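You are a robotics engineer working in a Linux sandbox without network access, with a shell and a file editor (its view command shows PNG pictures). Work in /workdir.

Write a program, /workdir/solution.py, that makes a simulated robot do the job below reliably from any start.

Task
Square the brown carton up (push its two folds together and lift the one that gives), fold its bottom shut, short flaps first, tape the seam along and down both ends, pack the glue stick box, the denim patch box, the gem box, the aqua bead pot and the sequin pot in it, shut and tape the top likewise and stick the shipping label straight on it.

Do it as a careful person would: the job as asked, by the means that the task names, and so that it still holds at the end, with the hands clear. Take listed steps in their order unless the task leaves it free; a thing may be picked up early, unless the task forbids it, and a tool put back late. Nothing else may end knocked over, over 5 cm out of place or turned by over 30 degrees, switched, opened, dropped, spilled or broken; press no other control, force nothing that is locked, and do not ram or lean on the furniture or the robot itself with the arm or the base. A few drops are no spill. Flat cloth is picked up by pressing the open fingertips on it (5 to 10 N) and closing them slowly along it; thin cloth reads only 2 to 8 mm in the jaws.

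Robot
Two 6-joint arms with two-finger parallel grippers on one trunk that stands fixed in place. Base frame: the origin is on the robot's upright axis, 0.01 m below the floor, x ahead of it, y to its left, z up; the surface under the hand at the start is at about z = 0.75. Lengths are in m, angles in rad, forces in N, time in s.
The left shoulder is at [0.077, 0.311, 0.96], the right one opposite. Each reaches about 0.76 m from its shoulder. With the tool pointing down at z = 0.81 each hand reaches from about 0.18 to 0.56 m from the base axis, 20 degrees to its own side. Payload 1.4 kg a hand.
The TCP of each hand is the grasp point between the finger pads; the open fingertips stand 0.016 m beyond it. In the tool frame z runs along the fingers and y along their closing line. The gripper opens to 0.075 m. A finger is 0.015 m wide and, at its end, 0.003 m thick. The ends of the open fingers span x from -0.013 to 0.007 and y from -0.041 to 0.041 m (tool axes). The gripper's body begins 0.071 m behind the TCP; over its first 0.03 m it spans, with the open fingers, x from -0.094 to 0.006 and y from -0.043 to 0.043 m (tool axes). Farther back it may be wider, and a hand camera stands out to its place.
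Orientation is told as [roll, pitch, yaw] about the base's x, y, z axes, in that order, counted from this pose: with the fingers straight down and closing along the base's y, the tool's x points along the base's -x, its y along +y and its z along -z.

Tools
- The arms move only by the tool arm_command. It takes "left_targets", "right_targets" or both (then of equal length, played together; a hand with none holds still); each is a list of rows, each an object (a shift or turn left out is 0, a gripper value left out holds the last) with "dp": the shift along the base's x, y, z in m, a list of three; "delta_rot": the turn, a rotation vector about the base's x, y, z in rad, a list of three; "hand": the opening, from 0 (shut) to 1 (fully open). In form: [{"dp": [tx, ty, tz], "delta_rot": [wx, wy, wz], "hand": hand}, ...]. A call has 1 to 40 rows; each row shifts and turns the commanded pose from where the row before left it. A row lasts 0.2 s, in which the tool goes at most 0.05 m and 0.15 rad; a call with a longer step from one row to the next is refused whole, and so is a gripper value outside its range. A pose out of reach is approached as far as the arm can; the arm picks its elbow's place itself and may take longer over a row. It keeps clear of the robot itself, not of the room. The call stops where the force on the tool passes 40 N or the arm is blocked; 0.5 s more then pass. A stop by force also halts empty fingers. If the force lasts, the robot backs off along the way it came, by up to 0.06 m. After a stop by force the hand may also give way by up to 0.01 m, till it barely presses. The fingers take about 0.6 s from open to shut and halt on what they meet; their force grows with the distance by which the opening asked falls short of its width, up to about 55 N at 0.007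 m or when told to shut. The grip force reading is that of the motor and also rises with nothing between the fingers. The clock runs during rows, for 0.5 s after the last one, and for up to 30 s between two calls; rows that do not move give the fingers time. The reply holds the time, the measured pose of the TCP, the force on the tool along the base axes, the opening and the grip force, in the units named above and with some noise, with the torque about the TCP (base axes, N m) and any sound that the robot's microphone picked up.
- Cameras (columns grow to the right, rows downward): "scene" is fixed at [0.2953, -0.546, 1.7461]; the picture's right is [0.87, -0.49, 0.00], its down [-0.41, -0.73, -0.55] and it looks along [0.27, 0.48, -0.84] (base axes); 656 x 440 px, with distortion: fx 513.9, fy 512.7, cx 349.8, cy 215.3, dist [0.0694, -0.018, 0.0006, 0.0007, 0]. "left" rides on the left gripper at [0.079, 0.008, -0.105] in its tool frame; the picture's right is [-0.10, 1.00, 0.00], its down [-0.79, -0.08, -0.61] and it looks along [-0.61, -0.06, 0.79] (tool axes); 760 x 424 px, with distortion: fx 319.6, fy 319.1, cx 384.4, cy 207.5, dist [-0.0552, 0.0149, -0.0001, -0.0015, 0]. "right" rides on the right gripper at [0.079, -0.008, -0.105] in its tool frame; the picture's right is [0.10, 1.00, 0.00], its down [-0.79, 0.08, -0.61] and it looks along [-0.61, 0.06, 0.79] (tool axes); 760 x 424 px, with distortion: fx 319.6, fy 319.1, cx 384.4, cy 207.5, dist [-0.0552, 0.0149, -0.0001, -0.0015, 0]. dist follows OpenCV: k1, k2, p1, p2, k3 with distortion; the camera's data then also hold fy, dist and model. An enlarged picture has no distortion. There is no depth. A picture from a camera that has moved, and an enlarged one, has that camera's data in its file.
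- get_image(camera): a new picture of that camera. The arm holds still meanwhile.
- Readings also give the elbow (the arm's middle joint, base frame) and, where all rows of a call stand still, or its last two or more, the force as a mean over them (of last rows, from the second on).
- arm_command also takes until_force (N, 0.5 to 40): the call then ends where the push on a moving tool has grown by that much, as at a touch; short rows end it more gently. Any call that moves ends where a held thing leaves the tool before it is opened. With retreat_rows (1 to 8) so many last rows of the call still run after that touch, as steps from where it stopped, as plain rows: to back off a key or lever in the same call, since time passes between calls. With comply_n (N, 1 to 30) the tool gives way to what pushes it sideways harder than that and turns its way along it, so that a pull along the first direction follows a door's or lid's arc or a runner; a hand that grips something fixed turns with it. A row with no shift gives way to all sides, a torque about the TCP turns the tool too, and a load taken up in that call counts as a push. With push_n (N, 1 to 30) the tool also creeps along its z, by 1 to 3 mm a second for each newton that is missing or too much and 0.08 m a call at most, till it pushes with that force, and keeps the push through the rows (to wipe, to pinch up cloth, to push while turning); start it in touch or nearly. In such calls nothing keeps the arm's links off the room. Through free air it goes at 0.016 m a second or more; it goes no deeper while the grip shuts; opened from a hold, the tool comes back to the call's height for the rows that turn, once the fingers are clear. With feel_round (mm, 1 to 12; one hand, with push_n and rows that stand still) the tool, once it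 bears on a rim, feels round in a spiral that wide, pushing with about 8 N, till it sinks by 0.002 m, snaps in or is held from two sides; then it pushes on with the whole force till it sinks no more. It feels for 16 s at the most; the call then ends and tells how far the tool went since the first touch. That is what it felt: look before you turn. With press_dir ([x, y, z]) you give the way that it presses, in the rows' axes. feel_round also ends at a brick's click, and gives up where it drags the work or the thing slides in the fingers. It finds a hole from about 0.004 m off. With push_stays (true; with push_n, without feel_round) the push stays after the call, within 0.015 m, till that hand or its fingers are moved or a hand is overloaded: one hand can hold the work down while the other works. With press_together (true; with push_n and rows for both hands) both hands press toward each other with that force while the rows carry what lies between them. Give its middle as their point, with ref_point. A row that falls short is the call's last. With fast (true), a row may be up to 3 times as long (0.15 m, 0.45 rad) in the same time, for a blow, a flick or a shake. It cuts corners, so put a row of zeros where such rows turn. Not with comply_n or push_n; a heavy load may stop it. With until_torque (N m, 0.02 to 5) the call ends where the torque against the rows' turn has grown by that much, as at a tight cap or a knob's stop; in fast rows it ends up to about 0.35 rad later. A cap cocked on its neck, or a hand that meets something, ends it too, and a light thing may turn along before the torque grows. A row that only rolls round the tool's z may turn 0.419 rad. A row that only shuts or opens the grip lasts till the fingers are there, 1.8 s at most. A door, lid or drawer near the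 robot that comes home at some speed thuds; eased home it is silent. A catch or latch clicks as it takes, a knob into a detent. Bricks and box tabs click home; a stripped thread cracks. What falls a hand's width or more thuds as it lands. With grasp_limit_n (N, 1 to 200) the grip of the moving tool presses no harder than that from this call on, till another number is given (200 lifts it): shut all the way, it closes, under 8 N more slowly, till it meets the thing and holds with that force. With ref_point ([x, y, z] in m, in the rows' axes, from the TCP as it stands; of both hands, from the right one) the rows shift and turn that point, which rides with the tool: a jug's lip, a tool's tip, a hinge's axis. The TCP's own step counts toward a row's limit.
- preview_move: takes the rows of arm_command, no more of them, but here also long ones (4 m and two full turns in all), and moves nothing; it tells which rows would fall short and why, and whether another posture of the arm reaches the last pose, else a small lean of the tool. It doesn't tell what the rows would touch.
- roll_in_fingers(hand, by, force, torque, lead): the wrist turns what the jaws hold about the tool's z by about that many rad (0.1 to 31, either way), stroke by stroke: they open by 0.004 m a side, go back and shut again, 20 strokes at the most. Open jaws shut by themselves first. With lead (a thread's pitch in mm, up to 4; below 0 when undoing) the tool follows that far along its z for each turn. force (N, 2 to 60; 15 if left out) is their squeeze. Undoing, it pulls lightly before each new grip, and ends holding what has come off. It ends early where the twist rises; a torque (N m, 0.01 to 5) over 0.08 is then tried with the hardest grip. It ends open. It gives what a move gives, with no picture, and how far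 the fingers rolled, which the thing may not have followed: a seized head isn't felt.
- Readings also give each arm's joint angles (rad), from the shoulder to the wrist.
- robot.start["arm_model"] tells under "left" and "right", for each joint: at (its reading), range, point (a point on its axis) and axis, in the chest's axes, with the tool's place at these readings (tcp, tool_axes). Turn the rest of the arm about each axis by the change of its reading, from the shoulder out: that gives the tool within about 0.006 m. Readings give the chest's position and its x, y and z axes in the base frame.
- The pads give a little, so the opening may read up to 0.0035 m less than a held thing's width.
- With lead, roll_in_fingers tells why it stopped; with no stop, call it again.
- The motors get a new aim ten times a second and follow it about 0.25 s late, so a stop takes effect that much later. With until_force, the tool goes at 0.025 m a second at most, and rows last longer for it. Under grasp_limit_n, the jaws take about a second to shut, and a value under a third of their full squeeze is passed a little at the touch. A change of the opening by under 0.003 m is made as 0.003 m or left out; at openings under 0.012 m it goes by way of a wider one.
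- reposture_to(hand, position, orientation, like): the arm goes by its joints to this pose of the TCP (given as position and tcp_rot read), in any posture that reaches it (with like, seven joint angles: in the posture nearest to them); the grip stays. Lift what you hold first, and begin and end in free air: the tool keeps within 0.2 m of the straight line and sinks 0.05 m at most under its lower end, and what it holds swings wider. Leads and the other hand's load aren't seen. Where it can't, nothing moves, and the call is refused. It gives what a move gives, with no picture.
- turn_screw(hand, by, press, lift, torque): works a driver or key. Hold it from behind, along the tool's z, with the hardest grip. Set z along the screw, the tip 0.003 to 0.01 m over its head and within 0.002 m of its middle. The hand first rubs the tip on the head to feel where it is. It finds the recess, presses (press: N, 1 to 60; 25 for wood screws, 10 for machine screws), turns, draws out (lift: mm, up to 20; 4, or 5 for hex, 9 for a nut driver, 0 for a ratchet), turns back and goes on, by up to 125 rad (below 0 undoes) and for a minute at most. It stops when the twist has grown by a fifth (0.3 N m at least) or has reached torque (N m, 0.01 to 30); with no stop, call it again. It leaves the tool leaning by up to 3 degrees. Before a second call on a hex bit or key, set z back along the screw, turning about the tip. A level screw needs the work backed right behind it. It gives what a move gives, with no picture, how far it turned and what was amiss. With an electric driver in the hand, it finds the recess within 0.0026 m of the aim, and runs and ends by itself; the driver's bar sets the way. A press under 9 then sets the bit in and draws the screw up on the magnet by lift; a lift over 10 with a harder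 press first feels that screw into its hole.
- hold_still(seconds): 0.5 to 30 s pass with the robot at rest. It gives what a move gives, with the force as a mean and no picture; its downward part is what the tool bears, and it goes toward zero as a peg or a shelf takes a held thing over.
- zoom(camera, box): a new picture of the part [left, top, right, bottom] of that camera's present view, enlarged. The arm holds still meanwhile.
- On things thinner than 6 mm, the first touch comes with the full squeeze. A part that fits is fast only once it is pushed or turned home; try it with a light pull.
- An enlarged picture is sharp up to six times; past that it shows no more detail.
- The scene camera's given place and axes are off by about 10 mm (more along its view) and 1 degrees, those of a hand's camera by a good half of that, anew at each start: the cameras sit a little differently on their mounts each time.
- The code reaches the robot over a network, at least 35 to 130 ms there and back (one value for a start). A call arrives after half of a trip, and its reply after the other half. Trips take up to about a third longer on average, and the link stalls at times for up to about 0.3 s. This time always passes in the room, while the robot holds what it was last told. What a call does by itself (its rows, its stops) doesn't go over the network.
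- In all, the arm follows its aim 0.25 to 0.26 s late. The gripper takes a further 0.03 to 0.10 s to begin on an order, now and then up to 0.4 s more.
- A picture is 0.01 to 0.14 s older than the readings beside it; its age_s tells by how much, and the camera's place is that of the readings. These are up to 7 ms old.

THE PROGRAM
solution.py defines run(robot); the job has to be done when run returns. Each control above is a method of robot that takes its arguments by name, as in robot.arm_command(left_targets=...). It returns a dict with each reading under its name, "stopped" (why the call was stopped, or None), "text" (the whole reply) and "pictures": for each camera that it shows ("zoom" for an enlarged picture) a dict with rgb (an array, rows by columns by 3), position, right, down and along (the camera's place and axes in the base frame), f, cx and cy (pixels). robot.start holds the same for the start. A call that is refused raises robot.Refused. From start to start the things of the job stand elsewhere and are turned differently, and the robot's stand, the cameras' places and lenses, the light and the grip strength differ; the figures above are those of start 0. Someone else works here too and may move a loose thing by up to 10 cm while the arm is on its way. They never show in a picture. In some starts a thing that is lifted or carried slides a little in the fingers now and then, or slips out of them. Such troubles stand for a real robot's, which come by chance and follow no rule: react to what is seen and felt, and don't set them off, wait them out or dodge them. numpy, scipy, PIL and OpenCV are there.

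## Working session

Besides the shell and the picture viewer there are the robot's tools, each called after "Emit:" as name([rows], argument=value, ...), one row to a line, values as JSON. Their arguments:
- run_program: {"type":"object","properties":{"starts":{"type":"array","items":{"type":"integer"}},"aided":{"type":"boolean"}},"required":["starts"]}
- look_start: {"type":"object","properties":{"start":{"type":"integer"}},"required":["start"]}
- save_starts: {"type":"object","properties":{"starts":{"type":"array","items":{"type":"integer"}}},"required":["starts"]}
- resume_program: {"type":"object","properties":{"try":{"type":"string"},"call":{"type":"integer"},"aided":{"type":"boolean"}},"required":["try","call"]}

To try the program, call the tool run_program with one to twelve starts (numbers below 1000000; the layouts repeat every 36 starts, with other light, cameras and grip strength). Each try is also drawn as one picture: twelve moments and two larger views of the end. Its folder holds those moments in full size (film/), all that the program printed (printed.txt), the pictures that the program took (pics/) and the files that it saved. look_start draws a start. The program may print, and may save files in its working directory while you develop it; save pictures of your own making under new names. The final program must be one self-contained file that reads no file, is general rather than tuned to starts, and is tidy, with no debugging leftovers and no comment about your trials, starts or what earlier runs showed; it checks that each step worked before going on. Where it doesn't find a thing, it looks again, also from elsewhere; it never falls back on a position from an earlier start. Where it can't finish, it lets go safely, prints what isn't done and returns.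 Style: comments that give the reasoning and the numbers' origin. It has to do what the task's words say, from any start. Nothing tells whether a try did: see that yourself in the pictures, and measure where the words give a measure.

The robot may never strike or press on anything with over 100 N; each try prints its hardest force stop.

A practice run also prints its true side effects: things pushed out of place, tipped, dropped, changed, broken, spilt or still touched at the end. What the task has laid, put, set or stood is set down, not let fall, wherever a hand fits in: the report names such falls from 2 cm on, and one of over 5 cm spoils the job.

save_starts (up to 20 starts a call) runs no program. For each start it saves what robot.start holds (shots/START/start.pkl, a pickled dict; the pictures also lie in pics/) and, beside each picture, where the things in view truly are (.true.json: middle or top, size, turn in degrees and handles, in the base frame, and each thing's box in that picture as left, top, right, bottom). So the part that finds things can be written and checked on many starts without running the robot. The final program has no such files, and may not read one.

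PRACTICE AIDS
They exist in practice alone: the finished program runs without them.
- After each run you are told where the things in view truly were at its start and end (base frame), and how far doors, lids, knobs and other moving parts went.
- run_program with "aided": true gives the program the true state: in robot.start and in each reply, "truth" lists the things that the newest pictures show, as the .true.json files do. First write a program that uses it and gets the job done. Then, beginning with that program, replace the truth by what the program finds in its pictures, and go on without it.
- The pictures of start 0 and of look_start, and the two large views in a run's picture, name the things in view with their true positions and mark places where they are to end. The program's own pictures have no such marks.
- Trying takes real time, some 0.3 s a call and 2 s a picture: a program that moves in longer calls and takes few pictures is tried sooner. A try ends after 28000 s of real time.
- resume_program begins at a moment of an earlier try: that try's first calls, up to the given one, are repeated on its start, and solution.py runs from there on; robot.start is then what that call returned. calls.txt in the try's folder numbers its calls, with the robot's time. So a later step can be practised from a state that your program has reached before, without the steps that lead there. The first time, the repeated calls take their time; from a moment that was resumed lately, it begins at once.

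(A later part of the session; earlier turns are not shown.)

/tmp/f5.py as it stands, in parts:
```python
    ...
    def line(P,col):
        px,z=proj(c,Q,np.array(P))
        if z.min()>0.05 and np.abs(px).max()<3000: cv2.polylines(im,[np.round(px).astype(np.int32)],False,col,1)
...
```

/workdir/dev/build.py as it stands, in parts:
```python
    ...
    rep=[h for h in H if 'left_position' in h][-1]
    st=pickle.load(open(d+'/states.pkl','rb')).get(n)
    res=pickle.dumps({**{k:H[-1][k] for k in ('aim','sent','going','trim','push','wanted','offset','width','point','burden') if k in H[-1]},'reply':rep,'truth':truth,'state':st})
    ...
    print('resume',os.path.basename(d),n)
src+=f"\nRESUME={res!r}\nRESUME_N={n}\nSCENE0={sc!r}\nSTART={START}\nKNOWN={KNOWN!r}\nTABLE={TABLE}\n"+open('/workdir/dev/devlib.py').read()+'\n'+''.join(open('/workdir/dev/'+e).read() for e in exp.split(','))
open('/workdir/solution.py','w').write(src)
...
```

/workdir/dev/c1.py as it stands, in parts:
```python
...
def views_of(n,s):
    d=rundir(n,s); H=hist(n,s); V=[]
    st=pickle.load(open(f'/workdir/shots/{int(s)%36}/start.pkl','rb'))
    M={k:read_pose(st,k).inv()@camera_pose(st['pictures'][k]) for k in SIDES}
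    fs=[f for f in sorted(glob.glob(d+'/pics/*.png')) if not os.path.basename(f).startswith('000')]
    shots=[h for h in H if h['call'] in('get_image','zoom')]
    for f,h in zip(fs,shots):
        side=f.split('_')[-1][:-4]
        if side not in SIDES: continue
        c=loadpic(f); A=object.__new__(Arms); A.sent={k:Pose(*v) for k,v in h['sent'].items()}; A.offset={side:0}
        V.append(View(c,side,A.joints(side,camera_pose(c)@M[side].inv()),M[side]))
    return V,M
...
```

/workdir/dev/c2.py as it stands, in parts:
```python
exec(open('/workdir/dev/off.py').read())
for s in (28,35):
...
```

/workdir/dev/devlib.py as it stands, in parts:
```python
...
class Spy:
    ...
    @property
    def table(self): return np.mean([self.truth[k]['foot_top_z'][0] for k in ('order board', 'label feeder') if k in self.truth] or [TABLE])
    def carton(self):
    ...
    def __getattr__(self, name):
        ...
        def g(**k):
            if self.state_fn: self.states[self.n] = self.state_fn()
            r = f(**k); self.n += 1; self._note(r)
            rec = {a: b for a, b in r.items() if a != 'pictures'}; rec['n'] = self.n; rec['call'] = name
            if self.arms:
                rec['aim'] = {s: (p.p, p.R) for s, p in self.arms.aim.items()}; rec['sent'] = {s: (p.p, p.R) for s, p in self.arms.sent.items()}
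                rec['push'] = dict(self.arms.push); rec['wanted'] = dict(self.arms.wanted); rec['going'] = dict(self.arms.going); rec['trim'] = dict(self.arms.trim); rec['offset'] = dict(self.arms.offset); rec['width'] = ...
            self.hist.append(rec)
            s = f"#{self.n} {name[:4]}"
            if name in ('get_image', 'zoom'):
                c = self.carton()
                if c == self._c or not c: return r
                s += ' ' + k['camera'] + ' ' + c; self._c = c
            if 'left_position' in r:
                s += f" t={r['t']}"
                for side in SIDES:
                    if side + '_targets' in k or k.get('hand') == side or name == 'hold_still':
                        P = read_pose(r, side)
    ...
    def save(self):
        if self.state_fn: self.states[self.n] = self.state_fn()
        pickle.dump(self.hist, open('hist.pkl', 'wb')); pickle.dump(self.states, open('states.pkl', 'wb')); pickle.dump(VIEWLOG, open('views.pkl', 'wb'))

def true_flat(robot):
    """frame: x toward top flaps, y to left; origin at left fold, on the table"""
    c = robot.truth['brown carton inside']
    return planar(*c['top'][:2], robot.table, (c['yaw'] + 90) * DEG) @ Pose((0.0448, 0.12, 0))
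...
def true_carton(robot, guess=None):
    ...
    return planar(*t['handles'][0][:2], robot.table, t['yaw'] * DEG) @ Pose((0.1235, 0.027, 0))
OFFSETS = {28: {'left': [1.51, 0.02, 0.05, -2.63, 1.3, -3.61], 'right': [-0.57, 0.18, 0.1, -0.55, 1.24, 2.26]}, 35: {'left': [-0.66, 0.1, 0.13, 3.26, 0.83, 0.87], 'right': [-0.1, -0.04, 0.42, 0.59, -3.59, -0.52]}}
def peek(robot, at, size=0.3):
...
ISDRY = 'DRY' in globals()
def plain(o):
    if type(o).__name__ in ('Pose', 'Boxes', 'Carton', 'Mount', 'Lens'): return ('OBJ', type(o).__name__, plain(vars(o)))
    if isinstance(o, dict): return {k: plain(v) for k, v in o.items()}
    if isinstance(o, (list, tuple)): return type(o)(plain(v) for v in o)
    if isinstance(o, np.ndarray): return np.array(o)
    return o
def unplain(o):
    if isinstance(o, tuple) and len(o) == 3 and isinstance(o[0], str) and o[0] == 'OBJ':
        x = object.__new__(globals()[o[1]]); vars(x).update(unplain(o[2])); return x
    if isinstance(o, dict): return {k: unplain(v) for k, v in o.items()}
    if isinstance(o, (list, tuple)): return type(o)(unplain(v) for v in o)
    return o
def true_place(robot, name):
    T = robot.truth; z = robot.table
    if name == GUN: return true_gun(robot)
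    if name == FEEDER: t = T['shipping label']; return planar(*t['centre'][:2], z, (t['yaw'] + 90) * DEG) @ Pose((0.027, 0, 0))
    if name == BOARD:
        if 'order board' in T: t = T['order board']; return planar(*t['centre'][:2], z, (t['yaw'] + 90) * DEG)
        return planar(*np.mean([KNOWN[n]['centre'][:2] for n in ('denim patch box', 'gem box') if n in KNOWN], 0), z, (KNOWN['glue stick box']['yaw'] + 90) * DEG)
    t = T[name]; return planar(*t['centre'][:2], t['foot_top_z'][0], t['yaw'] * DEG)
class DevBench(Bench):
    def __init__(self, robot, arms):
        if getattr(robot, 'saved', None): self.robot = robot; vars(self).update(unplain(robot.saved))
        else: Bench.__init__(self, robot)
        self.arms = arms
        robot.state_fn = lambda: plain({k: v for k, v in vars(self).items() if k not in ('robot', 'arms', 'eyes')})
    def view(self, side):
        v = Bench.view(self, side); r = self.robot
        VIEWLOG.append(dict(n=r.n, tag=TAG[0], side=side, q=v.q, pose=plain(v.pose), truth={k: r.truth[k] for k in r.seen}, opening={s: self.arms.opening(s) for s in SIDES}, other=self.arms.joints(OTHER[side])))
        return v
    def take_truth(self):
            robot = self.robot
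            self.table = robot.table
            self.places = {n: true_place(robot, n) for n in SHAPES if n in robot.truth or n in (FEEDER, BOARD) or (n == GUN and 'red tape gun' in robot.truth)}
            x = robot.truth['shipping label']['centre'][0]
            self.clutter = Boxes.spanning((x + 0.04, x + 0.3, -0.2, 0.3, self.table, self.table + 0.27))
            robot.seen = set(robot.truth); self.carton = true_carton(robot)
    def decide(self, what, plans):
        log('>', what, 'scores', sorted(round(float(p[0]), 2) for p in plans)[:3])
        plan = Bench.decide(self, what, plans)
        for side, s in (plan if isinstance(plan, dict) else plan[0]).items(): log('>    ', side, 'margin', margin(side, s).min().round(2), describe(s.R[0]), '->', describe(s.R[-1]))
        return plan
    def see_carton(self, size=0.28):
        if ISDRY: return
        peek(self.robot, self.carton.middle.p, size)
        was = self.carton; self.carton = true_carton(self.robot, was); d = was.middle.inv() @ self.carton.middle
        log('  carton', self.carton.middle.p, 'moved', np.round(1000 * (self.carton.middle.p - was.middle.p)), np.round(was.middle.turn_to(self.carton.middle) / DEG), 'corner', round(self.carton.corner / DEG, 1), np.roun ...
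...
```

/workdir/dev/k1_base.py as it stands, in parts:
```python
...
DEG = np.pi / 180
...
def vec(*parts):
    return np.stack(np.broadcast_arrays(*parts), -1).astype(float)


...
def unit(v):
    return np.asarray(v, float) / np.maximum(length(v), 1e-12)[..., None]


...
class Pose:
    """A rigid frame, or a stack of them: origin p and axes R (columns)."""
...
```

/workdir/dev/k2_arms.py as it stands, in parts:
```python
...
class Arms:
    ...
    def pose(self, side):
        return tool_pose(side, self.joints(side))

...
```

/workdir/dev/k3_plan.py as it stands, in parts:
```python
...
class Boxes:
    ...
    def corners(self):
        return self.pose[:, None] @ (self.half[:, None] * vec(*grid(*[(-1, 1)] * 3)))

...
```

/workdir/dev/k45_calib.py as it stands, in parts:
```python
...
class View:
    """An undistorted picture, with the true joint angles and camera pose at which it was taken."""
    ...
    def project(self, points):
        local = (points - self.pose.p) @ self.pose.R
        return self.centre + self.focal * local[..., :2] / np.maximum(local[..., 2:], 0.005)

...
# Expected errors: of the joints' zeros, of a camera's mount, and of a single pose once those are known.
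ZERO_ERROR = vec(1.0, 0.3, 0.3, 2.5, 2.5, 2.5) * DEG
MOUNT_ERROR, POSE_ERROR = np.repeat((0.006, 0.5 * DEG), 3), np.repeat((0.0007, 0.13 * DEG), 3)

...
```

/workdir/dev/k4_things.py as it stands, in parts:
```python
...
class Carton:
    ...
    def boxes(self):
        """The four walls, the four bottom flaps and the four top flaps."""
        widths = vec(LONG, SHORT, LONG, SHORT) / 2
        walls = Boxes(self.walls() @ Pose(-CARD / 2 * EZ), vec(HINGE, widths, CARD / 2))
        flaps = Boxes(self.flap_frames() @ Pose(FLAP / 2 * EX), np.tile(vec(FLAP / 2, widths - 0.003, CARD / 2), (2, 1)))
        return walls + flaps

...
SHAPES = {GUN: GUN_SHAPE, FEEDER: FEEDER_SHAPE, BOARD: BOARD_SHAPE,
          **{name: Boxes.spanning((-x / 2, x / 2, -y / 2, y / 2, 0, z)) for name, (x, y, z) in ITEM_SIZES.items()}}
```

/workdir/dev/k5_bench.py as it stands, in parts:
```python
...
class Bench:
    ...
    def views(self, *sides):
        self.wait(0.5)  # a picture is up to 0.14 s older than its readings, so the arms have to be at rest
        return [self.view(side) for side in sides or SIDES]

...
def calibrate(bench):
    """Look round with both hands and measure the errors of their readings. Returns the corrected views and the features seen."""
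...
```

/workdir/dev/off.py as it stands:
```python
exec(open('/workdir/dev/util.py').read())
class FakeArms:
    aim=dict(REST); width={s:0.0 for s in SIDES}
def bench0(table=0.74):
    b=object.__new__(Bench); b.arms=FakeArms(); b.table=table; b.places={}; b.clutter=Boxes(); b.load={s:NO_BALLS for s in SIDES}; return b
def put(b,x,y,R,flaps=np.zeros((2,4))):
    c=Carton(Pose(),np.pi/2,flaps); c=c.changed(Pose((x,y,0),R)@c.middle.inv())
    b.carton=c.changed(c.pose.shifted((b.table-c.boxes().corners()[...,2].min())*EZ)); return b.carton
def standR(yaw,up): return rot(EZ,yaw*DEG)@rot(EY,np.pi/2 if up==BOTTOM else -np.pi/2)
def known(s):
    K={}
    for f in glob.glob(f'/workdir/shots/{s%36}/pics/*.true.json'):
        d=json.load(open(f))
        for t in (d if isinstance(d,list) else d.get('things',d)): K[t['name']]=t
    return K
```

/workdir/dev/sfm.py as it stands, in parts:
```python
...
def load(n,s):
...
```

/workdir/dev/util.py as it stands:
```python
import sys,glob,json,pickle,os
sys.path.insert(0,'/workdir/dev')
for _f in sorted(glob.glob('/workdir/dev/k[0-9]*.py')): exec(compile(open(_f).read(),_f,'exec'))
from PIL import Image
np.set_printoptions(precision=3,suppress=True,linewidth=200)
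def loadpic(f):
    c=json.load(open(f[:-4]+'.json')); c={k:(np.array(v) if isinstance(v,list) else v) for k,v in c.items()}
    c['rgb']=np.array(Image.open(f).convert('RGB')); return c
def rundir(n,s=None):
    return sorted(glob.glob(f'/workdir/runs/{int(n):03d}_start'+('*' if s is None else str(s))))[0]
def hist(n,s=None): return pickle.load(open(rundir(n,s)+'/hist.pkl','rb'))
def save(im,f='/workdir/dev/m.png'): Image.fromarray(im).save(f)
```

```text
truly, at the end (base frame, m): brown carton middle [0.378, -0.121, 0.747], turned -98.0 degrees; glue stick box middle [0.629, 0.154, 0.766], turned -100.0 degrees; brown carton inside top [0.334, -0.114, 0.834], turned -98.0 degrees; denim patch box middle [0.55, 0.168, 0.765], turned -100.0 degrees; aqua bead pot middle [0.4, 0.24, 0.773], turned -100.0 degrees; shipping label middle [0.591, -0.394, 0.821], turned -90.0 degrees; red tape gun middle [0.399, -0.523, 0.775], turned -3.0 degrees; brown carton back wall middle [0.354, -0.289, 0.757], turned to 178.0 degrees (shut 90.0, open 0.0); brown carton back top flap middle [0.446, -0.302, 0.757], turned to 0.0 degrees (shut 90.0, open 0.0); brown carton back bottom flap middle [0.261, -0.275, 0.757], turned to 0.0 degrees (shut 90.0, open 0.0); label feeder middle [0.617, -0.394, 0.783], turned -90.0 degrees; denim shorts middle [0.635, 0.395, 0.779], its own corners (two of the hem, then the upper outer ends) [[0.621, 0.35, 0.747], [0.751, 0.349, 0.747], [0.758, 0.454, 0.751], [0.612, 0.49, 0.748]], the middle of its top edge [0.712, 0.409, 0.747], 18% lying open; order board middle [0.511, 0.175, 0.75], turned -100.0 degrees
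truly, parts that move: brown carton left bottom flap turns from 90 (shut) to 0 (open) degrees: 0 at the start, 0 to 0 on the way, 0 at the end; brown carton front bottom flap turns from 90 (shut) to 0 (open) degrees: 0 at the start, 0 to 0 on the way, 0 at the end; brown carton left wall turns from 90 (shut) to 0 (open) degrees: 2 at the start, 2 to 2 on the way, 2 at the end; brown carton back bottom flap turns from 90 (shut) to 0 (open) degrees: 0 at the start, 0 to 0 on the way, 0 at the end; brown carton back wall turns from 90 (shut) to 0 (open) degrees: 178 at the start, 178 to 178 on the way, 178 at the end; brown carton left top flap turns from 90 (shut) to 0 (open) degrees: 0 at the start, 0 to 0 on the way, 0 at the end; brown carton front top flap turns from 90 (shut) to 0 (open) degrees: 0 at the start, 0 to 0 on the way, 0 at the end; brown carton back top flap turns from 90 (shut) to 0 (open) degrees: 0 at the start, 0 to 0 on the way, 0 at the end

start 4: the program ran to its end; ended at 118 s after 75 calls; force stops 0; side effects: none; picture: runs/059_start4/film.png
truly, at the start (base frame, m): brown carton middle [0.529, -0.127, 0.751], turned -90.0 degrees; glue stick box middle [0.679, 0.164, 0.769], turned -87.0 degrees; brown carton inside top [0.485, -0.127, 0.838], turned -90.0 degrees; denim patch box middle [0.599, 0.16, 0.768], turned -87.0 degrees; gem box middle [0.517, 0.155, 0.77], turned -87.0 degrees; aqua bead pot middle [0.437, 0.195, 0.776], turned -87.0 degrees; sequin pot middle [0.442, 0.105, 0.776], turned -87.0 degrees; shipping label middle [0.76, -0.427, 0.824], turned -99.0 degrees; brown carton front bottom flap middle [0.436, -0.127, 0.751], turned to 0.0 degrees (shut 90.0, open 0.0); brown carton left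 bottom flap middle [0.439, -0.092, 0.758], turned to 0.0 degrees (shut 90.0, open 0.0); brown carton back bottom flap middle [0.436, -0.297, 0.761], turned to 0.0 degrees (shut 90.0, open 0.0); brown carton right bottom flap middle [0.44, -0.332, 0.754], turned to -0.0 degrees (shut 90.0, open 0.0); brown carton left wall middle [0.529, -0.092, 0.758], turned to 2.0 degrees (shut 90.0, open 0.0); brown carton back wall middle [0.53, -0.297, 0.761], turned to 178.0 degrees (shut 90.0, open 0.0); brown carton left top flap middle [0.619, -0.091, 0.758], turned to 0.0 degrees (shut 90.0, open 0.0); brown carton front top flap middle [0.623, -0.126, 0.751], turned to 0.0 degrees (shut 90.0, open 0.0)
truly, at the end (base frame, m): glue stick box middle [0.679, 0.164, 0.769], turned -87.0 degrees; denim patch box middle [0.599, 0.16, 0.768], turned -87.0 degrees; gem box middle [0.517, 0.155, 0.77], turned -87.0 degrees; aqua bead pot middle [0.437, 0.195, 0.776], turned -87.0 degrees; sequin pot middle [0.442, 0.105, 0.776], turned -87.0 degrees; shipping label middle [0.76, -0.427, 0.824], turned -99.0 degrees; brown carton back bottom flap middle [0.436, -0.297, 0.761], turned to 0.0 degrees (shut 90.0, open 0.0); red tape gun middle [0.533, -0.516, 0.778], turned 6.0 degrees; brown carton back wall middle [0.53, -0.297, 0.761], turned to 178.0 degrees (shut 90.0, open 0.0); brown carton back top flap middle [0.624, -0.296, 0.761], turned to 0.0 degrees (shut 90.0, open 0.0); brown carton front bottom flap middle [0.436, -0.127, 0.751], turned to 0.0 degrees (shut 90.0, open 0.0)
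truly, parts that move: brown carton front bottom flap turns from 90 (shut) to 0 (open) degrees: 0 at the start, 0 to 0 on the way, 0 at the end; brown carton left bottom flap turns from 90 (shut) to 0 (open) degrees: 0 at the start, 0 to 0 on the way, 0 at the end; brown carton back bottom flap turns from 90 (shut) to 0 (open) degrees: 0 at the start, 0 to 0 on the way, 0 at the end; brown carton right bottom flap turns from 90 (shut) to 0 (open) degrees: -0 at the start, -0 to -0 on the way, -0 at the end; brown carton left wall turns from 90 (shut) to 0 (open) degrees: 2 at the start, 2 to 2 on the way, 2 at the end; brown carton back wall turns from 90 (shut) to 0 (open) degrees: 178 at the start, 178 to 178 on the way, 178 at the end; brown carton left top flap turns from 90 (shut) to 0 (open) degrees: 0 at the start, 0 to 0 on the way, 0 at the end; brown carton front top flap turns from 90 (shut) to 0 (open) degrees: 0 at the start, 0 to 0 on the way, 0 at the end

start 5: the program ran to its end; ended at 117 s after 75 calls; force stops 0; side effects: none; picture: runs/059_start5/film.png
truly, at the start (base frame, m): brown carton middle [0.493, 0.067, 0.742], turned -82.0 degrees; glue stick box middle [0.588, 0.39, 0.76], turned -75.0 degrees; brown carton inside top [0.448, 0.061, 0.828], turned -82.0 degrees; denim patch box middle [0.511, 0.369, 0.759], turned -75.0 degrees; gem box middle [0.432, 0.348, 0.761], turned -75.0 degrees; aqua bead pot middle [0.345, 0.371, 0.767], turned -75.0 degrees; sequin pot middle [0.368, 0.284, 0.767], turned -75.0 degrees; shipping label middle [0.741, -0.204, 0.815], turned -98.0 degrees; brown carton back bottom flap middle [0.423, -0.114, 0.751], turned to 0.0 degrees (shut 90.0, open 0.0); brown carton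 front bottom flap middle [0.4, 0.054, 0.742], turned to 0.0 degrees (shut 90.0, open 0.0); brown carton right bottom flap middle [0.432, -0.149, 0.745], turned to -0.0 degrees (shut 90.0, open 0.0); brown carton left bottom flap middle [0.399, 0.089, 0.748], turned to 0.0 degrees (shut 90.0, open 0.0); brown carton back wall middle [0.516, -0.102, 0.751], turned to 178.0 degrees (shut 90.0, open 0.0); brown carton right wall middle [0.521, -0.137, 0.745], turned to 2.0 degrees (shut 90.0, open 0.0); brown carton left wall middle [0.488, 0.101, 0.748], turned to 2.0 degrees (shut 90.0, open 0.0); brown carton back top flap middle [0.609, -0.089, 0.751], turned to 0.0 degrees (shut 90.0, open 0.0)
truly, at the end (base frame, m): glue stick box middle [0.588, 0.39, 0.76], turned -75.0 degrees; brown carton inside top [0.448, 0.061, 0.828], turned -82.0 degrees; denim patch box middle [0.511, 0.369, 0.759], turned -75.0 degrees; gem box middle [0.432, 0.348, 0.761], turned -75.0 degrees; shipping label middle [0.741, -0.204, 0.815], turned -98.0 degrees; red tape gun middle [0.514, -0.336, 0.769], turned 8.0 degrees; order board middle [0.472, 0.359, 0.744], turned -75.0 degrees; brown carton right bottom flap middle [0.432, -0.149, 0.745], turned to -0.0 degrees (shut 90.0, open 0.0); brown carton back bottom flap middle [0.423, -0.114, 0.751], turned to 0.0 degrees (shut 90.0, open 0.0)
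truly, parts that move: brown carton back bottom flap turns from 90 (shut) to 0 (open) degrees: 0 at the start, 0 to 0 on the way, 0 at the end; brown carton front bottom flap turns from 90 (shut) to 0 (open) degrees: 0 at the start, 0 to 0 on the way, 0 at the end; brown carton right bottom flap turns from 90 (shut) to 0 (open) degrees: -0 at the start, -0 to -0 on the way, -0 at the end; brown carton left bottom flap turns from 90 (shut) to 0 (open) degrees: 0 at the start, 0 to 0 on the way, 0 at the end; brown carton back wall turns from 90 (shut) to 0 (open) degrees: 178 at the start, 178 to 178 on the way, 178 at the end; brown carton right wall turns from 90 (shut) to 0 (open) degrees: 2 at the start, 2 to 2 on the way, 2 at the end; brown carton left wall turns from 90 (shut) to 0 (open) degrees: 2 at the start, 2 to 2 on the way, 2 at the end; brown carton back top flap turns from 90 (shut) to 0 (open) degrees: 0 at the start, 0 to 0 on the way, 0 at the end

start 6: the program ran to its end; ended at 118 s after 75 calls; force stops 0; side effects: none; picture: runs/059_start6/film.png
truly, at the start (base frame, m): brown carton middle [0.521, -0.092, 0.748], turned -96.0 degrees; glue stick box middle [0.61, 0.222, 0.766], turned -88.0 degrees; brown carton inside top [0.477, -0.087, 0.835], turned -96.0 degrees; denim patch box middle [0.53, 0.218, 0.765], turned -88.0 degrees; gem box middle [0.448, 0.215, 0.767], turned -88.0 degrees; aqua bead pot middle [0.369, 0.256, 0.773], turned -88.0 degrees; sequin pot middle [0.372, 0.166, 0.773], turned -88.0 degrees; shipping label middle [0.709, -0.388, 0.822], turned -91.0 degrees; brown carton front bottom flap middle [0.428, -0.082, 0.748], turned to 0.0 degrees (shut 90.0, open 0.0); brown carton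 left bottom flap middle [0.436, -0.047, 0.755], turned to 0.0 degrees (shut 90.0, open 0.0); brown carton back bottom flap middle [0.41, -0.251, 0.758], turned to 0.0 degrees (shut 90.0, open 0.0); brown carton right bottom flap middle [0.41, -0.286, 0.751], turned to -0.0 degrees (shut 90.0, open 0.0); brown carton left wall middle [0.525, -0.057, 0.755], turned to 2.0 degrees (shut 90.0, open 0.0); brown carton back wall middle [0.503, -0.261, 0.758], turned to 178.0 degrees (shut 90.0, open 0.0); brown carton right wall middle [0.499, -0.296, 0.751], turned to 2.0 degrees (shut 90.0, open 0.0); order board middle [0.49, 0.217, 0.75], turned -88.0 degrees
truly, at the end (base frame, m): glue stick box middle [0.61, 0.222, 0.766], turned -88.0 degrees; denim patch box middle [0.53, 0.218, 0.765], turned -88.0 degrees; sequin pot middle [0.372, 0.166, 0.773], turned -88.0 degrees; shipping label middle [0.709, -0.388, 0.822], turned -91.0 degrees; brown carton right bottom flap middle [0.41, -0.286, 0.751], turned to -0.0 degrees (shut 90.0, open 0.0); brown carton back bottom flap middle [0.41, -0.251, 0.758], turned to 0.0 degrees (shut 90.0, open 0.0); red tape gun middle [0.499, -0.489, 0.775], turned 2.0 degrees; brown carton right wall middle [0.499, -0.296, 0.751], turned to 2.0 degrees (shut 90.0, open 0.0); brown carton back wall middle [0.503, -0.261, 0.758], turned to 178.0 degrees (shut 90.0, open 0.0); order board middle [0.49, 0.217, 0.75], turned -88.0 degrees; brown carton right top flap middle [0.589, -0.305, 0.751], turned to -0.0 degrees (shut 90.0, open 0.0); brown carton back top flap middle [0.597, -0.271, 0.758], turned to 0.0 degrees (shut 90.0, open 0.0)
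truly, parts that move: brown carton front bottom flap turns from 90 (shut) to 0 (open) degrees: 0 at the start, 0 to 0 on the way, 0 at the end; brown carton left bottom flap turns from 90 (shut) to 0 (open) degrees: 0 at the start, 0 to 0 on the way, 0 at the end; brown carton back bottom flap turns from 90 (shut) to 0 (open) degrees: 0 at the start, 0 to 0 on the way, 0 at the end; brown carton right bottom flap turns from 90 (shut) to 0 (open) degrees: -0 at the start, -0 to -0 on the way, -0 at the end; brown carton left wall turns from 90 (shut) to 0 (open) degrees: 2 at the start, 2 to 2 on the way, 2 at the end; brown carton back wall turns from 90 (shut) to 0 (open) degrees: 178 at the start, 178 to 178 on the way, 178 at the end; brown carton right wall turns from 90 (shut) to 0 (open) degrees: 2 at the start, 2 to 2 on the way, 2 at the end; brown carton left top flap turns from 90 (shut) to 0 (open) degrees: 0 at the start, 0 to 0 on the way, 0 at the end

start 7: the program ran to its end; ended at 124 s after 75 calls; force stops 0; side effects: none; picture: runs/059_start7/film.png
truly, at the start (base frame, m): brown carton middle [0.408, 0.055, 0.739], turned -30.0 degrees; glue stick box middle [0.563, 0.292, 0.757], turned -103.0 degrees; brown carton inside top [0.385, 0.017, 0.826], turned -30.0 degrees; denim patch box middle [0.485, 0.31, 0.756], turned -103.0 degrees; gem box middle [0.405, 0.328, 0.758], turned -103.0 degrees; aqua bead pot middle [0.339, 0.389, 0.764], turned -103.0 degrees; sequin pot middle [0.319, 0.301, 0.764], turned -103.0 degrees; shipping label middle [0.624, -0.244, 0.812], turned -102.0 degrees; brown carton left bottom flap middle [0.332, -0.005, 0.746], turned to 0.0 degrees (shut 90.0, open 0.0); brown carton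 front bottom flap middle [0.36, -0.026, 0.739], turned to 0.0 degrees (shut 90.0, open 0.0); brown carton left wall middle [0.378, 0.073, 0.746], turned to 2.0 degrees (shut 90.0, open 0.0); brown carton back bottom flap middle [0.507, -0.112, 0.749], turned to 0.0 degrees (shut 90.0, open 0.0); brown carton left top flap middle [0.423, 0.15, 0.746], turned to 0.0 degrees (shut 90.0, open 0.0); brown carton front top flap middle [0.456, 0.136, 0.739], turned to 0.0 degrees (shut 90.0, open 0.0); brown carton back wall middle [0.554, -0.031, 0.749], turned to 178.0 degrees (shut 90.0, open 0.0); order board middle [0.446, 0.319, 0.741], turned -103.0 degrees
truly, at the end (base frame, m): glue stick box middle [0.563, 0.292, 0.757], turned -103.0 degrees; brown carton inside top [0.385, 0.017, 0.826], turned -30.0 degrees; denim patch box middle [0.485, 0.31, 0.756], turned -103.0 degrees; gem box middle [0.405, 0.328, 0.758], turned -103.0 degrees; aqua bead pot middle [0.339, 0.389, 0.764], turned -103.0 degrees; shipping label middle [0.624, -0.244, 0.812], turned -102.0 degrees; red tape gun middle [0.45, -0.386, 0.766], turned -3.0 degrees; order board middle [0.446, 0.319, 0.741], turned -103.0 degrees; brown carton left top flap middle [0.423, 0.15, 0.746], turned to 0.0 degrees (shut 90.0, open 0.0); brown carton front top flap middle [0.456, 0.136, 0.739], turned to 0.0 degrees (shut 90.0, open 0.0)
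truly, parts that move: brown carton left bottom flap turns from 90 (shut) to 0 (open) degrees: 0 at the start, 0 to 0 on the way, 0 at the end; brown carton front bottom flap turns from 90 (shut) to 0 (open) degrees: 0 at the start, 0 to 0 on the way, 0 at the end; brown carton left wall turns from 90 (shut) to 0 (open) degrees: 2 at the start, 2 to 2 on the way, 2 at the end; brown carton back bottom flap turns from 90 (shut) to 0 (open) degrees: 0 at the start, 0 to 0 on the way, 0 at the end; brown carton left top flap turns from 90 (shut) to 0 (open) degrees: 0 at the start, 0 to 0 on the way, 0 at the end; brown carton front top flap turns from 90 (shut) to 0 (open) degrees: 0 at the start, 0 to 0 on the way, 0 at the end; brown carton back wall turns from 90 (shut) to 0 (open) degrees: 178 at the start, 178 to 178 on the way, 178 at the end; brown carton right bottom flap turns from 90 (shut) to 0 (open) degrees: -0 at the start, -0 to -0 on the way, -0 at the end

start 8: the program ran to its end; ended at 119 s after 73 calls; force stops 0; side effects: none; picture: runs/059_start8/film.png
truly, at the start (base frame, m): brown carton middle [0.377, -0.063, 0.742], turned -107.0 degrees; glue stick box middle [0.287, 0.245, 0.76], turned 92.0 degrees; brown carton inside top [0.335, -0.05, 0.829], turned -107.0 degrees; denim patch box middle [0.367, 0.247, 0.759], turned 92.0 degrees; gem box middle [0.449, 0.25, 0.761], turned 92.0 degrees; aqua bead pot middle [0.528, 0.207, 0.767], turned 92.0 degrees; sequin pot middle [0.525, 0.297, 0.767], turned 92.0 degrees; shipping label middle [0.582, -0.371, 0.815], turned -87.0 degrees; brown carton back bottom flap middle [0.238, -0.199, 0.752], turned to 0.0 degrees (shut 90.0, open 0.0); brown carton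 back wall middle [0.328, -0.226, 0.752], turned to 178.0 degrees (shut 90.0, open 0.0); brown carton front bottom flap middle [0.287, -0.036, 0.742], turned to 0.0 degrees (shut 90.0, open 0.0); brown carton left bottom flap middle [0.301, -0.004, 0.749], turned to 0.0 degrees (shut 90.0, open 0.0); brown carton left wall middle [0.387, -0.03, 0.749], turned to 2.0 degrees (shut 90.0, open 0.0); brown carton right bottom flap middle [0.231, -0.233, 0.745], turned to -0.0 degrees (shut 90.0, open 0.0); brown carton right wall middle [0.317, -0.26, 0.745], turned to 2.0 degrees (shut 90.0, open 0.0); brown carton back top flap middle [0.418, -0.253, 0.752], turned to 0.0 degrees (shut 90.0, open 0.0)
truly, at the end (base frame, m): glue stick box middle [0.287, 0.245, 0.76], turned 92.0 degrees; brown carton inside top [0.335, -0.05, 0.829], turned -107.0 degrees; denim patch box middle [0.367, 0.247, 0.759], turned 92.0 degrees; gem box middle [0.449, 0.25, 0.761], turned 92.0 degrees; aqua bead pot middle [0.528, 0.207, 0.767], turned 92.0 degrees; sequin pot middle [0.525, 0.297, 0.767], turned 92.0 degrees; shipping label middle [0.582, -0.371, 0.815], turned -87.0 degrees; red tape gun middle [0.36, -0.432, 0.769], turned -21.0 degrees; brown carton right top flap middle [0.404, -0.286, 0.745], turned to -0.0 degrees (shut 90.0, open 0.0); brown carton right wall middle [0.317, -0.26, 0.745], turned to 2.0 degrees (shut 90.0, open 0.0); brown carton back top flap middle [0.418, -0.253, 0.752], turned to 0.0 degrees (shut 90.0, open 0.0); brown carton back wall middle [0.328, -0.226, 0.752], turned to 178.0 degrees (shut 90.0, open 0.0); order board middle [0.407, 0.249, 0.744], turned 92.0 degrees; brown carton right bottom flap middle [0.231, -0.233, 0.745], turned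 to -0.0 degrees (shut 90.0, open 0.0); brown carton back bottom flap middle [0.238, -0.199, 0.752], turned to 0.0 degrees (shut 90.0, open 0.0); denim shorts middle [0.578, 0.464, 0.774], its own corners (two of the hem, then the upper outer ends) [[0.566, 0.419, 0.742], [0.696, 0.424, 0.741], [0.698, 0.529, 0.746], [0.55, 0.558, 0.742]], the middle of its top edge [0.654, 0.482, 0.742], 18% lying open
truly, parts that move: brown carton back bottom flap turns from 90 (shut) to 0 (open) degrees: 0 at the start, 0 to 0 on the way, 0 at the end; brown carton back wall turns from 90 (shut) to 0 (open) degrees: 178 at the start, 178 to 178 on the way, 178 at the end; brown carton front bottom flap turns from 90 (shut) to 0 (open) degrees: 0 at the start, 0 to 0 on the way, 0 at the end; brown carton left bottom flap turns from 90 (shut) to 0 (open) degrees: 0 at the start, 0 to 0 on the way, 0 at the end; brown carton left wall turns from 90 (shut) to 0 (open) degrees: 2 at the start, 2 to 2 on the way, 2 at the end; brown carton right bottom flap turns from 90 (shut) to 0 (open) degrees: -0 at the start, -0 to -0 on the way, -0 at the end; brown carton right wall turns from 90 (shut) to 0 (open) degrees: 2 at the start, 2 to 2 on the way, 2 at the end; brown carton back top flap turns from 90 (shut) to 0 (open) degrees: 0 at the start, 0 to 0 on the way, 0 at the end

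start 9: the program ran to its end; ended at 122 s after 73 calls; force stops 0; side effects: none; picture: runs/059_start9/film.png
truly, at the start (base frame, m): brown carton middle [0.42, 0.048, 0.733], turned -110.0 degrees; glue stick box middle [0.445, 0.298, 0.751], turned 94.0 degrees; brown carton inside top [0.379, 0.063, 0.82], turned -110.0 degrees; denim patch box middle [0.525, 0.303, 0.75], turned 94.0 degrees; gem box middle [0.607, 0.308, 0.752], turned 94.0 degrees; aqua bead pot middle [0.688, 0.268, 0.758], turned 94.0 degrees; sequin pot middle [0.682, 0.358, 0.758], turned 94.0 degrees; shipping label middle [0.556, -0.303, 0.806], turned -103.0 degrees; brown carton back bottom flap middle [0.273, -0.079, 0.743], turned to 0.0 degrees (shut 90.0, open 0.0); brown carton right bottom flap middle [0.265, -0.113, 0.736], turned to -0.0 degrees (shut 90.0, open 0.0); brown carton back wall middle [0.361, -0.111, 0.743], turned to 178.0 degrees (shut 90.0, open 0.0); brown carton right wall middle [0.349, -0.145, 0.736], turned to 2.0 degrees (shut 90.0, open 0.0); brown carton front bottom flap middle [0.332, 0.08, 0.733], turned to 0.0 degrees (shut 90.0, open 0.0); brown carton left bottom flap middle [0.348, 0.112, 0.74], turned to 0.0 degrees (shut 90.0, open 0.0); brown carton left wall middle [0.433, 0.081, 0.74], turned to 2.0 degrees (shut 90.0, open 0.0); brown carton back top flap middle [0.449, -0.144, 0.743], turned to 0.0 degrees (shut 90.0, open 0.0)
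truly, at the end (base frame, m): glue stick box middle [0.445, 0.298, 0.751], turned 94.0 degrees; brown carton inside top [0.379, 0.063, 0.82], turned -110.0 degrees; denim patch box middle [0.525, 0.303, 0.75], turned 94.0 degrees; gem box middle [0.607, 0.308, 0.752], turned 94.0 degrees; aqua bead pot middle [0.688, 0.268, 0.758], turned 94.0 degrees; sequin pot middle [0.682, 0.358, 0.758], turned 94.0 degrees; shipping label middle [0.556, -0.303, 0.806], turned -103.0 degrees; red tape gun middle [0.319, -0.373, 0.76], turned -7.0 degrees; label feeder middle [0.582, -0.309, 0.769], turned -103.0 degrees; order board middle [0.565, 0.305, 0.735], turned 94.0 degrees; brown carton right top flap middle [0.434, -0.176, 0.736], turned to -0.0 degrees (shut 90.0, open 0.0); brown carton right wall middle [0.349, -0.145, 0.736], turned to 2.0 degrees (shut 90.0, open 0.0); brown carton back top flap middle [0.449, -0.144, 0.743], turned to 0.0 degrees (shut 90.0, open 0.0); denim shorts middle [0.623, 0.531, 0.765], its own corners (two of the hem, then the upper outer ends) [[0.608, 0.487, 0.732], [0.738, 0.482, 0.732], [0.748, 0.586, 0.737], [0.603, 0.627, 0.733]], the middle of its top edge [0.701, 0.543, 0.732], 18% lying open
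truly, parts that move: brown carton back bottom flap turns from 90 (shut) to 0 (open) degrees: 0 at the start, 0 to 0 on the way, 0 at the end; brown carton right bottom flap turns from 90 (shut) to 0 (open) degrees: -0 at the start, -0 to -0 on the way, -0 at the end; brown carton back wall turns from 90 (shut) to 0 (open) degrees: 178 at the start, 178 to 178 on the way, 178 at the end; brown carton right wall turns from 90 (shut) to 0 (open) degrees: 2 at the start, 2 to 2 on the way, 2 at the end; brown carton front bottom flap turns from 90 (shut) to 0 (open) degrees: 0 at the start, 0 to 0 on the way, 0 at the end; brown carton left bottom flap turns from 90 (shut) to 0 (open) degrees: 0 at the start, 0 to 0 on the way, 0 at the end; brown carton left wall turns from 90 (shut) to 0 (open) degrees: 2 at the start, 2 to 2 on the way, 2 at the end; brown carton back top flap turns from 90 (shut) to 0 (open) degrees: 0 at the start, 0 to 0 on the way, 0 at the end

start 10: the program ran to its end; ended at 117 s after 73 calls; force stops 0; side effects: none; picture: runs/059_start10/film.png
truly, at the start (base frame, m): brown carton middle [0.385, -0.013, 0.74], turned -93.0 degrees; glue stick box middle [0.489, 0.232, 0.758], turned -95.0 degrees; brown carton inside top [0.34, -0.01, 0.827], turned -93.0 degrees; denim patch box middle [0.41, 0.239, 0.757], turned -95.0 degrees; gem box middle [0.328, 0.246, 0.759], turned -95.0 degrees; aqua bead pot middle [0.254, 0.298, 0.765], turned -95.0 degrees; sequin pot middle [0.246, 0.208, 0.765], turned -95.0 degrees; shipping label middle [0.551, -0.361, 0.813], turned -94.0 degrees; order board middle [0.37, 0.243, 0.742], turned -95.0 degrees; red tape gun middle [0.339, -0.469, 0.767], turned -6.0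 degrees; brown carton right bottom flap middle [0.283, -0.212, 0.743], turned to -0.0 degrees (shut 90.0, open 0.0); brown carton left bottom flap middle [0.297, 0.028, 0.747], turned to 0.0 degrees (shut 90.0, open 0.0); brown carton right wall middle [0.373, -0.217, 0.743], turned to 2.0 degrees (shut 90.0, open 0.0); brown carton left wall middle [0.387, 0.023, 0.747], turned to 2.0 degrees (shut 90.0, open 0.0); brown carton back bottom flap middle [0.281, -0.177, 0.75], turned to 0.0 degrees (shut 90.0, open 0.0); brown carton back wall middle [0.375, -0.182, 0.75], turned to 178.0 degrees (shut 90.0, open 0.0)
truly, at the end (base frame, m): glue stick box middle [0.489, 0.232, 0.758], turned -95.0 degrees; brown carton inside top [0.34, -0.01, 0.827], turned -93.0 degrees; denim patch box middle [0.41, 0.239, 0.757], turned -95.0 degrees; gem box middle [0.328, 0.246, 0.759], turned -95.0 degrees; aqua bead pot middle [0.254, 0.298, 0.765], turned -95.0 degrees; sequin pot middle [0.246, 0.208, 0.765], turned -95.0 degrees; shipping label middle [0.551, -0.361, 0.813], turned -94.0 degrees; red tape gun middle [0.339, -0.469, 0.767], turned -6.0 degrees; order board middle [0.37, 0.243, 0.742], turned -95.0 degrees; label feeder middle [0.577, -0.363, 0.776], turned -94.0 degrees; denim shorts middle [0.574, 0.481, 0.772], its own corners (two of the hem, then the upper outer ends) [[0.561, 0.436, 0.74], [0.692, 0.439, 0.74], [0.695, 0.543, 0.744], [0.548, 0.576, 0.74]], the middle of its top edge [0.65, 0.498, 0.74], 18% lying open; brown carton back wall middle [0.375, -0.182, 0.75], turned to 178.0 degrees (shut 90.0, open 0.0); brown carton right top flap middle [0.463, -0.222, 0.743], turned to -0.0 degrees (shut 90.0, open 0.0); brown carton back bottom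 flap middle [0.281, -0.177, 0.75], turned to 0.0 degrees (shut 90.0, open 0.0); brown carton back top flap middle [0.469, -0.187, 0.75], turned to 0.0 degrees (shut 90.0, open 0.0)
truly, parts that move: brown carton right bottom flap turns from 90 (shut) to 0 (open) degrees: -0 at the start, -0 to -0 on the way, -0 at the end; brown carton left bottom flap turns from 90 (shut) to 0 (open) degrees: 0 at the start, 0 to 0 on the way, 0 at the end; brown carton right wall turns from 90 (shut) to 0 (open) degrees: 2 at the start, 2 to 2 on the way, 2 at the end; brown carton left wall turns from 90 (shut) to 0 (open) degrees: 2 at the start, 2 to 2 on the way, 2 at the end; brown carton back bottom flap turns from 90 (shut) to 0 (open) degrees: 0 at the start, 0 to 0 on the way, 0 at the end; brown carton back wall turns from 90 (shut) to 0 (open) degrees: 178 at the start, 178 to 178 on the way, 178 at the end; brown carton right top flap turns from 90 (shut) to 0 (open) degrees: -0 at the start, -0 to -0 on the way, -0 at the end; brown carton front bottom flap turns from 90 (shut) to 0 (open) degrees: 0 at the start, 0 to 0 on the way, 0 at the end

start 11: the program ran to its end; ended at 120 s after 75 calls; force stops 0; side effects: none; picture: runs/059_start11/film.png
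truly, at the start (base frame, m): brown carton middle [0.372, 0.126, 0.735], turned -84.0 degrees; glue stick box middle [0.218, 0.349, 0.753], turned 96.0 degrees; brown carton inside top [0.328, 0.121, 0.821], turned -84.0 degrees; denim patch box middle [0.297, 0.358, 0.752], turned 96.0 degrees; gem box middle [0.379, 0.367, 0.754], turned 96.0 degrees; aqua bead pot middle [0.461, 0.331, 0.76], turned 96.0 degrees; sequin pot middle [0.451, 0.421, 0.76], turned 96.0 degrees; shipping label middle [0.61, -0.197, 0.808], turned -84.0 degrees; brown carton back bottom flap middle [0.296, -0.053, 0.744], turned to 0.0 degrees (shut 90.0, open 0.0); brown carton back wall middle [0.39, -0.043, 0.744], turned to 178.0 degrees (shut 90.0, open 0.0); brown carton front bottom flap middle [0.279, 0.116, 0.735], turned to 0.0 degrees (shut 90.0, open 0.0); brown carton left bottom flap middle [0.279, 0.152, 0.742], turned to 0.0 degrees (shut 90.0, open 0.0); brown carton left wall middle [0.369, 0.161, 0.742], turned to 2.0 degrees (shut 90.0, open 0.0); order board middle [0.337, 0.362, 0.737], turned 96.0 degrees; brown carton back top flap middle [0.483, -0.034, 0.744], turned to 0.0 degrees (shut 90.0, open 0.0); brown carton front top flap middle [0.465, 0.135, 0.735], turned to 0.0 degrees (shut 90.0, open 0.0)
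truly, at the end (base frame, m): glue stick box middle [0.218, 0.349, 0.753], turned 96.0 degrees; brown carton inside top [0.328, 0.121, 0.821], turned -84.0 degrees; denim patch box middle [0.297, 0.358, 0.752], turned 96.0 degrees; gem box middle [0.379, 0.367, 0.754], turned 96.0 degrees; aqua bead pot middle [0.461, 0.331, 0.76], turned 96.0 degrees; sequin pot middle [0.451, 0.421, 0.76], turned 96.0 degrees; shipping label middle [0.61, -0.197, 0.808], turned -84.0 degrees; red tape gun middle [0.394, -0.289, 0.762], turned 6.0 degrees; order board middle [0.337, 0.362, 0.737], turned 96.0 degrees; brown carton left wall middle [0.369, 0.161, 0.742], turned to 2.0 degrees (shut 90.0, open 0.0); denim shorts middle [0.49, 0.639, 0.766], its own corners (two of the hem, then the upper outer ends) [[0.484, 0.593, 0.734], [0.612, 0.615, 0.734], [0.6, 0.719, 0.738], [0.45, 0.729, 0.735]], the middle of its top edge [0.563, 0.667, 0.734], 18% lying open; brown carton left bottom flap middle [0.279, 0.152, 0.742], turned to 0.0 degrees (shut 90.0, open 0.0); brown carton left top flap middle [0.458, 0.17, 0.742], turned to 0.0 degrees (shut 90.0, open 0.0)
truly, parts that move: brown carton back bottom flap turns from 90 (shut) to 0 (open) degrees: 0 at the start, 0 to 0 on the way, 0 at the end; brown carton back wall turns from 90 (shut) to 0 (open) degrees: 178 at the start, 178 to 178 on the way, 178 at the end; brown carton front bottom flap turns from 90 (shut) to 0 (open) degrees: 0 at the start, 0 to 0 on the way, 0 at the end; brown carton left bottom flap turns from 90 (shut) to 0 (open) degrees: 0 at the start, 0 to 0 on the way, 0 at the end; brown carton left wall turns from 90 (shut) to 0 (open) degrees: 2 at the start, 2 to 2 on the way, 2 at the end;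 brown carton back top flap turns from 90 (shut) to 0 (open) degrees: 0 at the start, 0 to 0 on the way, 0 at the end; brown carton front top flap turns from 90 (shut) to 0 (open) degrees: 0 at the start, 0 to 0 on the way, 0 at the end; brown carton left top flap turns from 90 (shut) to 0 (open) degrees: 0 at the start, 0 to 0 on the way, 0 at the end
```

```bash
cd /workdir && for d in $(ls -d runs/059*); do echo $d $(grep -E "^>|!!|real" $d/log.txt | cut -c1-220); done
```

```text
runs/059_start0 > 486 {'left': [-0.05, 0.44, 0.25, -0.67, -0.07, -4.35], 'right': [0.29, 0.23, 0.37, -0.85, 0.82, 6.93]} [array([ 4.2, -1.4, -3.2]), array([1.9, 0. , 1.5])] > cpus 2 13.689421319 real time 132
runs/059_start1 > 540 {'left': [-2.0, 0.22, 0.2, -0.35, -1.35, -1.83], 'right': [1.73, -0.27, 0.5, -5.1, 0.46, -0.85]} [array([-0.7, 4.9, 2.9]), array([ 3.7, 1. , -10.4])] > cpus 2 14.247038104 real time 146
runs/059_start10 > 546 {'left': [0.51, -0.07, -0.0, -0.62, -0.79, 1.89], 'right': [-0.85, 0.26, -0.23, 1.66, -0.36, -3.4]} [array([-0.5, 3.8, -0.9]), array([-3.1, 0.7, 3.9])] > cpus 2 14.440173735 real time 119
runs/059_start11 > 521 {'left': [1.95, -0.22, 0.24, -3.94, -0.53, 1.8], 'right': [-2.35, 0.34, 0.18, 2.37, -0.49, 1.1]} [array([ 0.3, -5.8, -6.4]), array([-0.1, -2.8, 1. ])] > cpus 2 13.892699706 real time 134
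runs/059_start2 > 473 {'left': [-3.31, 0.16, -0.02, 3.43, -3.15, 0.94], 'right': [1.88, -0.48, 0.16, -3.07, -0.55, -3.71]} [array([ 3.5, -9.1, 0.6]), array([-0.8, 4.4, 4.7])] > cpus 2 15.491463577 real time 146
runs/059_start3 > 492 {'left': [0.69, 0.42, -0.1, -1.86, -0.75, -1.7], 'right': [-0.51, 0.51, 0.15, 0.09, 1.07, -0.93]} [array([ 2.4, -1.3, 4.4]), array([-0.6, -1.3, 22.4])] > cpus 2 15.064488586 real time 145
runs/059_start4 > 477 {'left': [3.0, -0.08, 0.19, -4.36, 2.66, -2.87], 'right': [-1.55, 0.46, 0.15, 1.94, 1.83, 0.97]} [array([-1.8, -0.4, 10.2]), array([-2.3, 0.2, 1.4])] > cpus 2 13.850945638 real time 134
runs/059_start5 > 524 {'left': [1.9, -0.52, -0.19, -3.36, -0.67, 0.4], 'right': [-2.32, 0.04, -0.03, 2.37, -0.26, 0.27]} [array([-5.3, 4.5, -7.5]), array([-2.9, 3. , 5.2])] > cpus 2 13.625286246 real time 119
runs/059_start6 > 489 {'left': [1.11, 0.02, 0.04, -2.18, 2.5, 3.23], 'right': [0.02, 0.11, 0.26, -1.61, 1.23, -1.23]} [array([ 1.2, -2.3, -8.4]), array([-3.9, 7.2, -7.7])] > cpus 2 14.112201525 real time 134
runs/059_start7 > 528 {'left': [-1.88, 0.55, 0.61, 4.0, -0.0, -0.31], 'right': [2.19, -0.03, 0.09, -1.18, -0.01, -2.12]} [array([ 2.5, -6.1, -7.6]), array([-5.8, 2.8, -3.4])] > cpus 2 14.355805587 real time 139
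runs/059_start8 > 546 {'left': [1.19, -0.17, -0.09, -3.25, 1.06, 1.75], 'right': [-1.04, -0.02, -0.18, -0.43, -0.26, 2.5]} [array([ 0.5, -4.9, -5.5]), array([0.2, 0.9, 1.3])] > cpus 2 14.821889024 real time 130
runs/059_start9 > 573 {'left': [-0.34, 0.4, 0.26, -1.74, -2.15, 0.28], 'right': [-0.24, 0.46, 0.23, -0.8, 0.59, 2.56]} [array([-6.3, 1.1, -0.4]), array([ 0.1, -2.8, 10.7])] > cpus 2 14.462166317 real time 136
```

```bash
cd /workdir && python3 - <<'EOF'
s=open('dev/k45_calib.py').read()
s=s.replace("ZERO_ERROR = vec(1.0, 0.3, 0.3, 2.5, 2.5, 2.5) * DEG","ZERO_ERROR = vec(2.0, 0.35, 0.3, 3.0, 2.0, 3.0) * DEG")
s=s.replace("MOUNT_ERROR, POSE_ERROR = np.repeat((0.006, 0.5 * DEG), 3), np.repeat((0.0007, 0.13 * DEG), 3)","MOUNT_ERROR, POSE_ERROR = vec(0.004, 0.004, 0.01, *[0.5 * DEG] * 3), np.repeat((0.0007, 0.13 * DEG), 3)")
open('dev/k45_calib.py','w').write(s)
EOF
cat > dev/vw.py <<'EOF'
exec(open('/workdir/dev/off.py').read())
import time
_src=open('/workdir/dev/devlib.py').read()
exec(_src[_src.index('def true_flat'):_src.index('OFFSETS =')]); exec(_src[_src.index('def plain'):_src.index('class DevBench')])
log=print
class TR:
    def __init__(s,truth,table): s.truth=truth; s.seen=set(truth); s.table=table
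def bench_at(n,s,call=None):
    S=pickle.load(open(rundir(n,s)+'/states.pkl','rb')); b=bench0(); vars(b).update(unplain(S[max(k for k in S if call is None or k<=call)])); return b
def run_views(n,s,sel=None):
    d=rundir(n,s); L=pickle.load(open(d+'/views.pkl','rb')); H=hist(n,s); b=bench_at(n,s)
    shots=[h for h in H if h['call'] in('get_image','zoom')]
    fs=sorted(glob.glob(d+'/pics/*.png'),key=lambda f:int(os.path.basename(f).split('_')[0]))[-len(shots):]
    F={h['n']:(f,h) for h,f in zip(shots,fs)}; V=[]
    for e in L:
        if sel and not sel(e): continue
        f,h=F[e['n']]; k=e['side']
        v=View(loadpic(f),k,e['q']+H[-1]['offset'][k]-h['offset'][k],b.mounts[k]@b.mount_errors[k]); v.e=e; v.file=f; V.append(v)
    return V
def survey_truth(V):
    T={}
    for v in V: T.update(v.e['truth'])
    z=np.mean([T[k]['foot_top_z'][0] for k in ('order board','label feeder') if k in T]+[T['gem box']['centre'][2]-0.021,T['shipping label']['centre'][2]-0.0753,T['brown carton back wall']['centre'][2]-0.0115])
    r=TR(T,z); return z,true_carton(r),{k:true_place(r,k) for k in SHAPES}
def draw(v,boxes,col=(255,0,255),im=None,k=1):
    im=v.rgb.copy() if im is None else im
    for c in v.project(boxes.corners()):
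        for i in range(8):
            for j in (1,2,4):
                if not i&j and np.abs(c[[i,i|j]]).max()<5000: cv2.line(im,*[tuple(np.int32(((c[m]+.5)*k-.5)*16)) for m in (i,i|j)],col,1,cv2.LINE_AA,4)
    return im
def ortho(V,frame,x,y,res,pick='median'):
    P=frame@vec(np.arange(*x,res)[::-1,None],np.arange(*y,res)[None,::-1],0); out=[]
    for v in V:
        px=v.project(P).astype(np.float32); im=cv2.remap(v.rgb,px,None,cv2.INTER_LINEAR).astype(np.float32)
        u,w=px[...,0],px[...,1]; ok=(u>1)&(u<758)&(w>1)&(w<400)&(w<165+1.5*np.abs(u-385))&(unit(v.pose.p-P)@frame.R[:,2]>0.6); im[~ok]=np.nan; out.append(im)
    import warnings; warnings.simplefilter('ignore')
    return np.nan_to_num(np.nanmedian(out,0)).astype(np.uint8)
EOF
python3 -c "
exec(open('dev/vw.py').read())
R=[]
for s in (0,3,7,9):
    V=run_views(59,s); z,C,P=survey_truth(V)
    im=ortho(V,Pose((0,0,z+0.005)),(0.1,1.0),(-0.75,0.75),0.002)
    pts=pickle.load(open(rundir(59,s)+'/points.pkl','rb'))
    for p in pts:
        if p[2]>z+0.02: cv2.circle(im,(int((0.75-p[1])/.002),int((1-p[0])/.002)),1,(255,0,0) if p[2]<z+0.3 else (0,0,255),-1)
    R.append(im)
save(np.vstack([np.hstack(R[:2]),np.hstack(R[2:])]))
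"
```

```text
(no output)
```

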